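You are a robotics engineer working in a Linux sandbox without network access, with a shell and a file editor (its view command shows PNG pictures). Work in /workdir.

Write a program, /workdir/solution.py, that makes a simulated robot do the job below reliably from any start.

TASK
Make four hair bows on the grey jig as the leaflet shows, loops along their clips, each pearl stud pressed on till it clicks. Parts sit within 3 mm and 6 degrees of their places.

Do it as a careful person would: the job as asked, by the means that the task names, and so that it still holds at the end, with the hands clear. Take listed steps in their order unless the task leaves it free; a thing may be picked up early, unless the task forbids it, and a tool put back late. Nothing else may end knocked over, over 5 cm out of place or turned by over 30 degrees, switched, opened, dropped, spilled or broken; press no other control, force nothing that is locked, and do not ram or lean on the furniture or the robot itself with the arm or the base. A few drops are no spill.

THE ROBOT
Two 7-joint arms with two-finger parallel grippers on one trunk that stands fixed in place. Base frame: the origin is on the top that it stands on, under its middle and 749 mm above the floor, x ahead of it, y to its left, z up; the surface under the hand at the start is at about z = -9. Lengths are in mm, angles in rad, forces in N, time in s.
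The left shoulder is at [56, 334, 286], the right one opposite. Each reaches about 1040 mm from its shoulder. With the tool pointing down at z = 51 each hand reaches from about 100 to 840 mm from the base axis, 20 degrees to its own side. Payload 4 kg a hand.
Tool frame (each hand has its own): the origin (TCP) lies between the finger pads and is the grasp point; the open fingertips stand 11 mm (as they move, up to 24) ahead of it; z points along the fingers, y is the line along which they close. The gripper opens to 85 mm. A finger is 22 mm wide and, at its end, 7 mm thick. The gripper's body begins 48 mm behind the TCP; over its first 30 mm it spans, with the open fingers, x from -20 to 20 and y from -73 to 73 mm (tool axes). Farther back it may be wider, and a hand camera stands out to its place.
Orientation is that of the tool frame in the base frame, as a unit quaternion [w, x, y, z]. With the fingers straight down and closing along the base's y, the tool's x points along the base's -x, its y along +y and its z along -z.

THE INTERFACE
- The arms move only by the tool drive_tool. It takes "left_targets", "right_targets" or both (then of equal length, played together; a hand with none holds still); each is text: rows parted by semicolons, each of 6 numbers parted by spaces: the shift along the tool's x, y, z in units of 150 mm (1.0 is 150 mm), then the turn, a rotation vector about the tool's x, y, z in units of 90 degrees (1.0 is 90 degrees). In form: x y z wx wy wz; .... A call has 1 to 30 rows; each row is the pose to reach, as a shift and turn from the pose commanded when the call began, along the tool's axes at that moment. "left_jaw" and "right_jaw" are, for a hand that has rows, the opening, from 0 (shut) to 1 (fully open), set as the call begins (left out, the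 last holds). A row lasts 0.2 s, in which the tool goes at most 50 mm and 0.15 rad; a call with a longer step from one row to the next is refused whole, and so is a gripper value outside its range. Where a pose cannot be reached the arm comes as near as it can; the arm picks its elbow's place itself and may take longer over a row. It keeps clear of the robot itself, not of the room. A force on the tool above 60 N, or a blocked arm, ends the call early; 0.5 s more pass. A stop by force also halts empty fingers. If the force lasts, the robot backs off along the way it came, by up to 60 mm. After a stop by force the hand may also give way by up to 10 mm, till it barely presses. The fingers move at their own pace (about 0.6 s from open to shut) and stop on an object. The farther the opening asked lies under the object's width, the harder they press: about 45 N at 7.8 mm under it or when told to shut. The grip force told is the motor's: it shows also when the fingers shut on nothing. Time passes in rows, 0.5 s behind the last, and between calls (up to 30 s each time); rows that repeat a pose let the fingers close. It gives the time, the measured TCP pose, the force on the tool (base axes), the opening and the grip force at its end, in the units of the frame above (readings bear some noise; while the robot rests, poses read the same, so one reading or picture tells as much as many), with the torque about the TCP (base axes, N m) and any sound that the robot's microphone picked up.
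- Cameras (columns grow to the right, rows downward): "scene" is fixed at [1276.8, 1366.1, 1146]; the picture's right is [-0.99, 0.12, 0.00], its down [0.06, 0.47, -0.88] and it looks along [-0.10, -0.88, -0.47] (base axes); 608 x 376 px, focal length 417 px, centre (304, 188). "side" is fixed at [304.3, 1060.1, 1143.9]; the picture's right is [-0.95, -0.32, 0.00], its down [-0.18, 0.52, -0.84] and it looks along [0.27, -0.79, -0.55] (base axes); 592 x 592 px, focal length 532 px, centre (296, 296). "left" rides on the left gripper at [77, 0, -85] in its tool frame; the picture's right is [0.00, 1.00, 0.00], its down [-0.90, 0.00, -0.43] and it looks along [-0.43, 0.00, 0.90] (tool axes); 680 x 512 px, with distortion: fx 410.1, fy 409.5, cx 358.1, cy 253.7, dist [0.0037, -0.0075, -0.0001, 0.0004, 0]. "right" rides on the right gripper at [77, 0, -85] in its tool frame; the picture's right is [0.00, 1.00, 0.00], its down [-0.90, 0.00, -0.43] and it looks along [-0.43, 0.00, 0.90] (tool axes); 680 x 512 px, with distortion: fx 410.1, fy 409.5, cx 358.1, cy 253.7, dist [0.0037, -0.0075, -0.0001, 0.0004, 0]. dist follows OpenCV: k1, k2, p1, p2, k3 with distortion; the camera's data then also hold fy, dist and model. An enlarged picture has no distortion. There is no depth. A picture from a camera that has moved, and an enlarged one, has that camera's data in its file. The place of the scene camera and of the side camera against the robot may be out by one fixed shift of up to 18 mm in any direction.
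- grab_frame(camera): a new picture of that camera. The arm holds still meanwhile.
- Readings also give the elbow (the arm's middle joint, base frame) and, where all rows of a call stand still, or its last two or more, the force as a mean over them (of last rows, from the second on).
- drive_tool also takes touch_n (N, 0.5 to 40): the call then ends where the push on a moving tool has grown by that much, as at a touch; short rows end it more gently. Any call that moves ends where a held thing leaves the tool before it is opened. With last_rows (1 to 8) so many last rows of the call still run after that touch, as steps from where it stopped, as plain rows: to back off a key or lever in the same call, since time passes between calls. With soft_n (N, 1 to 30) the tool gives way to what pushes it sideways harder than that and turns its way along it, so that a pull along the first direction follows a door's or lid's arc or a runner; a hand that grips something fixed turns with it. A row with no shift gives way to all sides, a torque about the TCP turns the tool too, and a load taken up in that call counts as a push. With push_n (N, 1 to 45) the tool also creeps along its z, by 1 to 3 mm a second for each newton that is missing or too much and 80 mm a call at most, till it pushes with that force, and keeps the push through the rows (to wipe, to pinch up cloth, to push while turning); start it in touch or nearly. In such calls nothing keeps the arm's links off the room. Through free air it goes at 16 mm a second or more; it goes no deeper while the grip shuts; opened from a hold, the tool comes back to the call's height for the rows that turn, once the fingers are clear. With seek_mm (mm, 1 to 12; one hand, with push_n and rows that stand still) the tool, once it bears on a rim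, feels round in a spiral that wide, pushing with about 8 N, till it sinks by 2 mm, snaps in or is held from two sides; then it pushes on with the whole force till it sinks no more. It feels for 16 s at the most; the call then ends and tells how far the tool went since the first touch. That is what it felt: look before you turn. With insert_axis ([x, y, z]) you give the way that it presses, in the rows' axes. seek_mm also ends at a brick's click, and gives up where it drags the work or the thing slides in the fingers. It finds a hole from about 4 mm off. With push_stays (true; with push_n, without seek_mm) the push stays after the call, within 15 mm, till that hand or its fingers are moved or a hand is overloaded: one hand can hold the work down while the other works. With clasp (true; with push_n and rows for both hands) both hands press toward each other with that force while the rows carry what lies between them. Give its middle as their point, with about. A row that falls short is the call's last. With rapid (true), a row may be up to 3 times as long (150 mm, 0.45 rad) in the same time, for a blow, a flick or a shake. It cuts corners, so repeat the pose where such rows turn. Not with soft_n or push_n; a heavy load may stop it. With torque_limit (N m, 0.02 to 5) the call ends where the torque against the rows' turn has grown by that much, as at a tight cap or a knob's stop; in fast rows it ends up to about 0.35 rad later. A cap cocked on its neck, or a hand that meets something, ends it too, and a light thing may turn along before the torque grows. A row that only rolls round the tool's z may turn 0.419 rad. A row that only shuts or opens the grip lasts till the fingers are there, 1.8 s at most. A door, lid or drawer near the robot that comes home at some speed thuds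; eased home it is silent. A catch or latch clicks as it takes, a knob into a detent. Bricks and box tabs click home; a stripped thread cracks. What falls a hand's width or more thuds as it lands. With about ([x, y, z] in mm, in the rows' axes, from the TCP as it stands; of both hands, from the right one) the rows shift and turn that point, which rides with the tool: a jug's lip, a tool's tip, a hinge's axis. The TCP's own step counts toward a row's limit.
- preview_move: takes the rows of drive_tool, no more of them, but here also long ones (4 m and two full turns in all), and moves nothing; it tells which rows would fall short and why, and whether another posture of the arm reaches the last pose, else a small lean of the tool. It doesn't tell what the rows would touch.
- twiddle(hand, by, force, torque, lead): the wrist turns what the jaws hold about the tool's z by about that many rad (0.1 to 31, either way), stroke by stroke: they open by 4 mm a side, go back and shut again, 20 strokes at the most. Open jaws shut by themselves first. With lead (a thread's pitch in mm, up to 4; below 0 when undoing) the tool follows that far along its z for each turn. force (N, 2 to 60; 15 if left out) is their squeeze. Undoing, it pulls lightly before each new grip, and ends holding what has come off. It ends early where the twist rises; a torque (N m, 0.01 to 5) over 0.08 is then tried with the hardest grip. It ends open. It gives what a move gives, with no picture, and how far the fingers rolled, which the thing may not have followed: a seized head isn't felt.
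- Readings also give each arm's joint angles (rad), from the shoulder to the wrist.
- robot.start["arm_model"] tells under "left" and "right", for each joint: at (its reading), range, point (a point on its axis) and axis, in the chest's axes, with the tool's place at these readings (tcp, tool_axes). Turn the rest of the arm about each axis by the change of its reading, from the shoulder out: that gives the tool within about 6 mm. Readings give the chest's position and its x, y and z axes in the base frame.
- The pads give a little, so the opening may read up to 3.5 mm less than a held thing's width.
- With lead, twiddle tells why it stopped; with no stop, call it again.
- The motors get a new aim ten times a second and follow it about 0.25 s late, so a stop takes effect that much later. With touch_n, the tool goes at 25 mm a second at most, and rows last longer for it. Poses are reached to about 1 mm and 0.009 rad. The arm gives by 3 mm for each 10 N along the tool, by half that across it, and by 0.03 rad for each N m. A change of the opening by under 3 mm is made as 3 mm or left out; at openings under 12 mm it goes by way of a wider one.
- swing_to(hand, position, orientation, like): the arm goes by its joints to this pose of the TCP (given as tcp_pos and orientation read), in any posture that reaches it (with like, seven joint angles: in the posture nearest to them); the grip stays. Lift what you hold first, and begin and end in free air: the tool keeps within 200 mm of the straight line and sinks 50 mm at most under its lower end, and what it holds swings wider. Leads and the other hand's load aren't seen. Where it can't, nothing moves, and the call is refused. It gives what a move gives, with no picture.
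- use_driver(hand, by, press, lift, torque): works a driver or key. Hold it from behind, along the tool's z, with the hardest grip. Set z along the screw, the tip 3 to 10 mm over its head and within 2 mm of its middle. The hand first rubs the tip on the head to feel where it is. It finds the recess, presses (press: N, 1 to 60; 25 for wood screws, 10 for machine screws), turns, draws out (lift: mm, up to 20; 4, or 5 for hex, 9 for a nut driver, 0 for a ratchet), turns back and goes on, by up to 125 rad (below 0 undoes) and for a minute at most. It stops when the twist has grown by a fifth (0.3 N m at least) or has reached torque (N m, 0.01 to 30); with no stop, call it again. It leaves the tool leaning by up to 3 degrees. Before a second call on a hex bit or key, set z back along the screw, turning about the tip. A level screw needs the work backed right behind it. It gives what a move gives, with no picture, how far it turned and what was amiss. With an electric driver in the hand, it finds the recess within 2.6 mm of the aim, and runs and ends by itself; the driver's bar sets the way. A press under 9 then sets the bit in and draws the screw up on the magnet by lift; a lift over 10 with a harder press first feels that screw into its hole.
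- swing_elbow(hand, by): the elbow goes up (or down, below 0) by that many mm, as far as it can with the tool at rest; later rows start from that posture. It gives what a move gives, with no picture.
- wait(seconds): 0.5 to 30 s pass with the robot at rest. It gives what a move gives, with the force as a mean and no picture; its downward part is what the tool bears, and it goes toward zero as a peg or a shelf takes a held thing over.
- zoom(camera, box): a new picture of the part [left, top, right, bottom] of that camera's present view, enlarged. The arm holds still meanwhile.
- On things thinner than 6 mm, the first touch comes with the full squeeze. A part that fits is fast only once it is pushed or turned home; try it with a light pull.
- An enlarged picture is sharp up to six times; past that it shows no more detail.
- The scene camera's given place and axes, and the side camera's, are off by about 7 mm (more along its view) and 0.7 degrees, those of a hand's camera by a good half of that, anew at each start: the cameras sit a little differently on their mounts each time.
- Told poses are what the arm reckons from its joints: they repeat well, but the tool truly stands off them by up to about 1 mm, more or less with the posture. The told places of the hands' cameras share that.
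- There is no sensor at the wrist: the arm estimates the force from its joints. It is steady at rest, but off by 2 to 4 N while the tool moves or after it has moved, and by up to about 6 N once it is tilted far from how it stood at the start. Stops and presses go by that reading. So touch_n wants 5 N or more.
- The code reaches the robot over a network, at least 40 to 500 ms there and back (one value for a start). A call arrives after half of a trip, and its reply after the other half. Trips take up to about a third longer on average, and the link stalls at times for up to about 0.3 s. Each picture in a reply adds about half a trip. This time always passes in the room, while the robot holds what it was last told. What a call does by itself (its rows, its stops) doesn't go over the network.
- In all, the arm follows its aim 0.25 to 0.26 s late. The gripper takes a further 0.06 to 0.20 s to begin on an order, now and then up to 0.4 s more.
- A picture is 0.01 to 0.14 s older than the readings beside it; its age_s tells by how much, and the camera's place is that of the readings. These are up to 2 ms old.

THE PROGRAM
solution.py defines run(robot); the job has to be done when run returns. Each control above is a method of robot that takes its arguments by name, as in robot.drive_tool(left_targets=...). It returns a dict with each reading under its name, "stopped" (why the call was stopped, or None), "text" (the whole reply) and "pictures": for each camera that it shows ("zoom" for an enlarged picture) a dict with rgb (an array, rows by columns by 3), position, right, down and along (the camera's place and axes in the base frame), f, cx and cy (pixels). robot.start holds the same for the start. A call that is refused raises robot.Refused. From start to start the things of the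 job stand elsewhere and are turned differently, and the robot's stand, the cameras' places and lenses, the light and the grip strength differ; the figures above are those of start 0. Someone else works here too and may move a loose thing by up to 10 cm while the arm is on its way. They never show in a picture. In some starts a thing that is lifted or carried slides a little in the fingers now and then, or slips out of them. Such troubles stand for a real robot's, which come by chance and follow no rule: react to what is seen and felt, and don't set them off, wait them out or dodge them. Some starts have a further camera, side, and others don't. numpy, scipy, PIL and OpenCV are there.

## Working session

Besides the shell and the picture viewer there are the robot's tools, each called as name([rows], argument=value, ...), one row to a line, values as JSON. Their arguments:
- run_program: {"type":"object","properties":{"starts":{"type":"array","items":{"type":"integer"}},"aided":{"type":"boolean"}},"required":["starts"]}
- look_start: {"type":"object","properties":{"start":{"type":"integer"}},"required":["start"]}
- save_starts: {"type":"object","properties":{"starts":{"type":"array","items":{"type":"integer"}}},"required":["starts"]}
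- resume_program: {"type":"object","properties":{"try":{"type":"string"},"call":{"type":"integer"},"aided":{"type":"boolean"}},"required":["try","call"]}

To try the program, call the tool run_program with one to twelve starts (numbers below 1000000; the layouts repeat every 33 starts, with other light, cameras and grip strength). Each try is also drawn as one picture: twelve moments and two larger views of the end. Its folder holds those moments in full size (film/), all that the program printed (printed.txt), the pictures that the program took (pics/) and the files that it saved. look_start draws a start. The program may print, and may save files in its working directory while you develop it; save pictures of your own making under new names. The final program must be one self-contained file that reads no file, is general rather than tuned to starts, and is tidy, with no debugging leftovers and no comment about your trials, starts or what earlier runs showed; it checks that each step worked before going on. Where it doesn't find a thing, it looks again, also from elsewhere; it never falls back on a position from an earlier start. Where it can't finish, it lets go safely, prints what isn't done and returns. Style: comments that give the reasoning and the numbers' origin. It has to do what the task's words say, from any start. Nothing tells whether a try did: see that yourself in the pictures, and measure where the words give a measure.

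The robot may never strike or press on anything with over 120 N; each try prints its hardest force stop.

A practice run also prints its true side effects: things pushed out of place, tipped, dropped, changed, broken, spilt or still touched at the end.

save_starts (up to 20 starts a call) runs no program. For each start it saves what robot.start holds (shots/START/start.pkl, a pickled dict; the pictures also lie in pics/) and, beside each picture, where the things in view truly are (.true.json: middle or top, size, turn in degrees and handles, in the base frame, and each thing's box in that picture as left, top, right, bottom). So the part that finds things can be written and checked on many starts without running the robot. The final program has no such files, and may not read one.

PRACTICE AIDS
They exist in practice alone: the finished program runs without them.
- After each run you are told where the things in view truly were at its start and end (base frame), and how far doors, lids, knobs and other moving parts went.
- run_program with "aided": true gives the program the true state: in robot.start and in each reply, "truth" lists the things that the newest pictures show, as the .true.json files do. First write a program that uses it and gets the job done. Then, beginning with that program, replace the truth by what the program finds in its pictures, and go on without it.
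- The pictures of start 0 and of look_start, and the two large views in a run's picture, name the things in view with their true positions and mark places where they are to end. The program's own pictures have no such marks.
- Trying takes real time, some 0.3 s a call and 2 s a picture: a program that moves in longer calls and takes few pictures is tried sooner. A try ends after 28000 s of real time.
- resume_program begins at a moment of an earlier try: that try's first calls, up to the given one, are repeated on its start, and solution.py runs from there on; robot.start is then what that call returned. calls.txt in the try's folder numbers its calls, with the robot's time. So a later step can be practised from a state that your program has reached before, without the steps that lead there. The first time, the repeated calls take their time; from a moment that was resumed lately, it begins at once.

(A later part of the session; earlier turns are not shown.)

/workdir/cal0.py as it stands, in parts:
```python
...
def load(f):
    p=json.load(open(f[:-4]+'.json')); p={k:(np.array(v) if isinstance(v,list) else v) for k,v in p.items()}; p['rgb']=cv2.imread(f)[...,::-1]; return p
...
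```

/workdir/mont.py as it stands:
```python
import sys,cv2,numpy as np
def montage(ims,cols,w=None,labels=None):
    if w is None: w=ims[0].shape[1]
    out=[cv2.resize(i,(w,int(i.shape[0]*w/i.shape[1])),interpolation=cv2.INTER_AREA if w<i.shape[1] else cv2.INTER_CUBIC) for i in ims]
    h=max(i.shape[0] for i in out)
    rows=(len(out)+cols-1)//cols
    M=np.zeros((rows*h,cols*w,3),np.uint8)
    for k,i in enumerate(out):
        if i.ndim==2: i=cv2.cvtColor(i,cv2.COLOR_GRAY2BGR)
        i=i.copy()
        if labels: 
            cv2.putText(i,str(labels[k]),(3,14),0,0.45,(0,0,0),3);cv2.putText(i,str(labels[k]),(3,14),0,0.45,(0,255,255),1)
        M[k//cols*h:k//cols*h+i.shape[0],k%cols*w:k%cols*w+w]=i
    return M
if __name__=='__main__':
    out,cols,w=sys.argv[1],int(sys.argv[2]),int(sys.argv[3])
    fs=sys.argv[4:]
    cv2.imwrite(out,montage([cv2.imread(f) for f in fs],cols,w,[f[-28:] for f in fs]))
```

View /workdir/tmp/m.png

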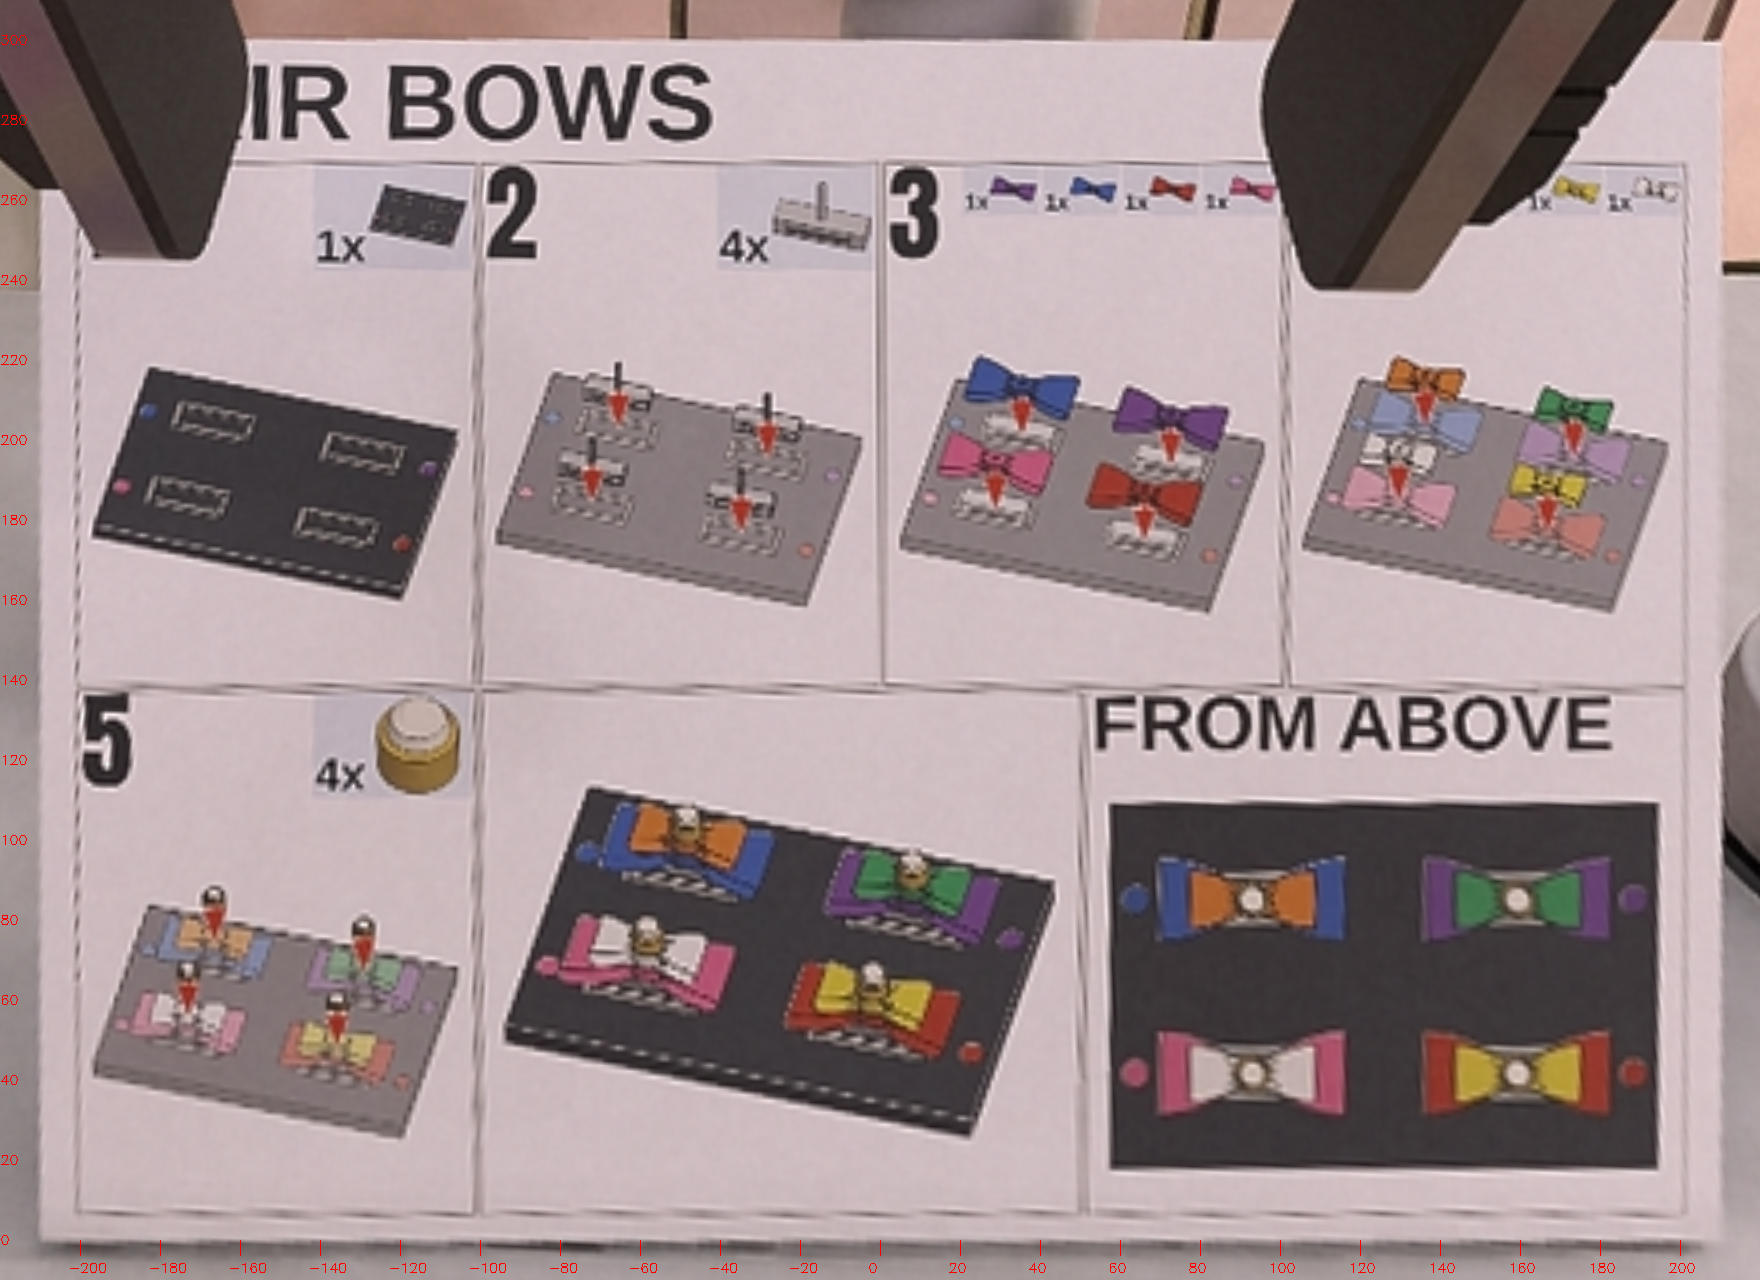

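View /workdir/tmp/n.png

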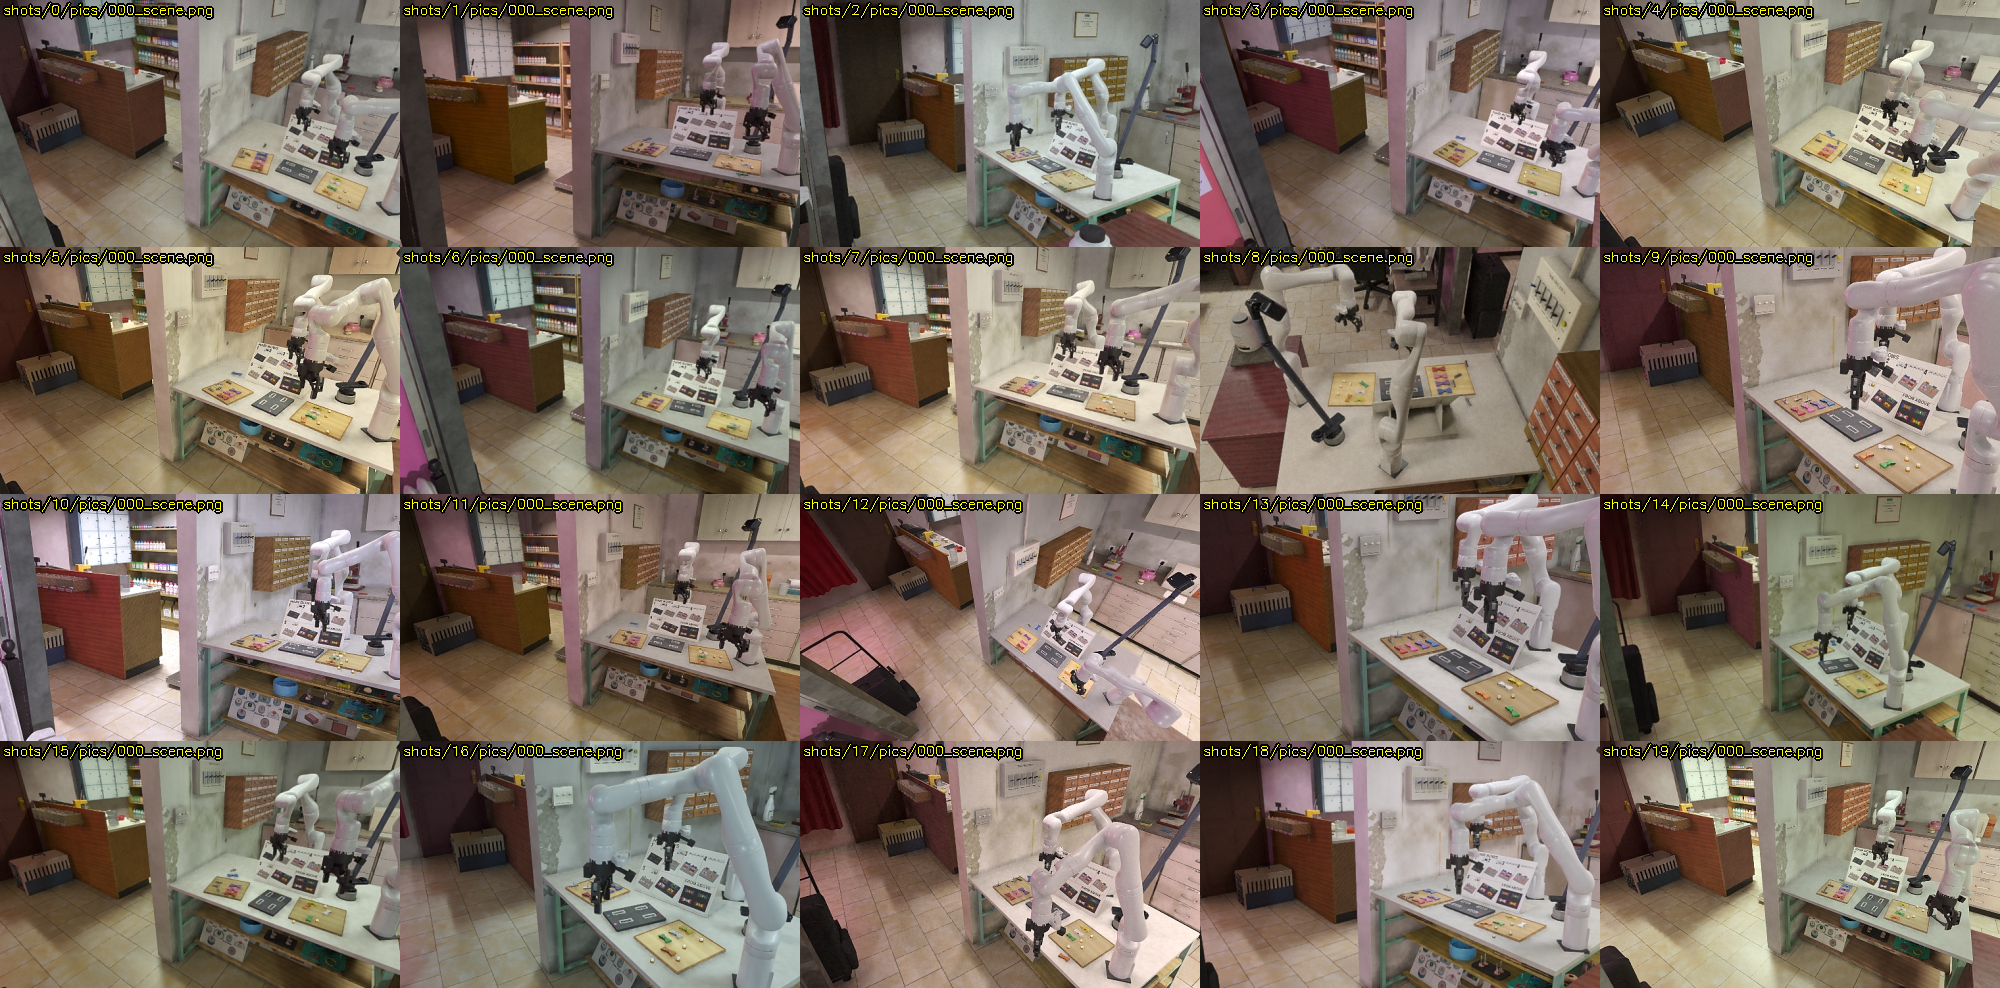

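```bash
cd /workdir && python3 - <<'E'
import pickle,numpy as np
for i in list(range(20))+list(range(33,53)):
    s=pickle.load(open(f'shots/{i}/start.pkl','rb'))
    print(i,np.round(s['left_tcp_pos']).astype(int),np.round(s['left_joint angles'],1),np.round(s['left_elbow']).astype(int),np.round(s['right_tcp_pos']).astype(int),np.round(s['right_joint angles'],1)[[2,6]]) if i<20 or i%4==0 else 0
E
python3 - <<'E'
import cv2
from sys import path;path.append('/workdir')
from mont import montage
a=cv2.imread('/workdir/shots/8/pics/000_scene.png');b=cv2.imread('/workdir/shots/12/pics/000_scene.png')
cv2.imwrite('/workdir/tmp/m.png',montage([a,b],2,950))
E
```

```text
0 [455 299 330] [-0.7  0.4 -1.2  1.5  0.4  1.5  2.6] [182 456 668] [452 -83 326] [-0.4  2.5]
1 [418 450 260] [ 0.6  0.4  1.3  1.8 -0.4  1.3 -2.3] [207 240 670] [376  -3 289] [-0.   2.3]
2 [536 472 284] [ 0.3  0.6  1.1  1.3 -0.6  1.5 -2.4] [305 261 621] [376 -24 268] [-0.1  2.3]
3 [423 341 303] [ 2.1 -0.7  1.4  1.7  0.7  1.5  2.4] [191 554 617] [368 -75 328] [-0.3  2.4]
4 [424 340 335] [ 2.1 -0.7  1.3  1.7  0.7  1.7  2.3] [209 566 600] [374 -40 340] [-0.1  2.4]
5 [508 369 281] [ 0.5  0.5  1.   1.5 -0.4  1.4 -2.7] [229 237 660] [376 -14 271] [-0.   2.3]
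6 [442 545 335] [-0.1  0.3  0.6  1.4 -0.2  1.5 -2.4] [200 349 682] [376 -11 280] [-0.   2.3]
7 [458 292 256] [-0.7  0.5 -1.2  1.7  0.5  1.3  2.6] [211 465 655] [449 -94 255] [-0.6  2.4]
8 [404 220 338] [-0.3  0.2 -0.8  1.6  0.1  1.4  2.7] [127 360 700] [450 -94 307] [-0.5  2.4]
9 [422 342 304] [-1.   0.5 -1.5  1.7  0.5  1.4  2.6] [158 507 655] [374 -41 307] [-0.1  2.4]
10 [471 271 247] [-0.3  0.4 -0.7  1.7  0.2  1.2  2.8] [205 386 677] [372 -54 318] [-0.2  2.4]
11 [489 518 253] [ 0.   0.5  0.6  1.5 -0.3  1.3 -2.5] [253 336 660] [376 -12 344] [0.  2.4]
12 [454 299 286] [-0.8  0.8 -1.7  1.6  0.8  1.6  2.2] [268 552 577] [ 445 -117  286] [-0.6  2.4]
13 [391 242 317] [-0.8  0.5 -1.6  1.7  0.5  1.5  2.3] [193 485 654] [451 -85 291] [-0.5  2.4]
14 [452 471 320] [ 0.1  0.3  0.6  1.5 -0.2  1.4 -2.6] [180 322 689] [376   5 313] [0.  2.3]
15 [444 422 317] [ 0.3  0.2  0.7  1.6 -0.1  1.4 -2.7] [159 308 694] [458 -42 264] [-0.3  2.4]
16 [530 441 290] [ 0.2  0.5  0.7  1.4 -0.3  1.4 -2.6] [255 301 658] [376   3 268] [0.  2.3]
17 [438 505 250] [-0.   0.3  0.6  1.7 -0.2  1.2 -2.5] [200 340 683] [457 -51 257] [-0.3  2.4]
18 [561 408 260] [ 0.3  0.6  0.8  1.4 -0.4  1.4 -2.6] [287 267 634] [452 -85 330] [-0.3  2.5]
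19 [468 589 284] [-0.3  0.5  0.5  1.4 -0.2  1.4 -2.4] [240 385 662] [376   4 300] [-0.   2.3]
36 [455 432 320] [ 0.4  0.3  0.9  1.6 -0.2  1.4 -2.6] [180 290 687] [375 -29 337] [-0.   2.4]
40 [470 415 334] [-0.   0.3  0.3  1.5 -0.1  1.4 -2.9] [169 337 692] [372 -55 299] [-0.2  2.4]
44 [550 489 237] [ 0.1  0.6  0.8  1.4 -0.4  1.3 -2.5] [305 309 628] [376 -19 302] [-0.1  2.3]
48 [417 348 326] [ 2.  -0.6  1.4  1.7  0.6  1.6  2.5] [172 546 629] [ 478 -554  259] [ 0.6 -2.4]
52 [492 608 268] [-0.3  0.5  0.5  1.3 -0.2  1.4 -2.4] [267 399 646] [376   2 337] [0.  2.3]
```

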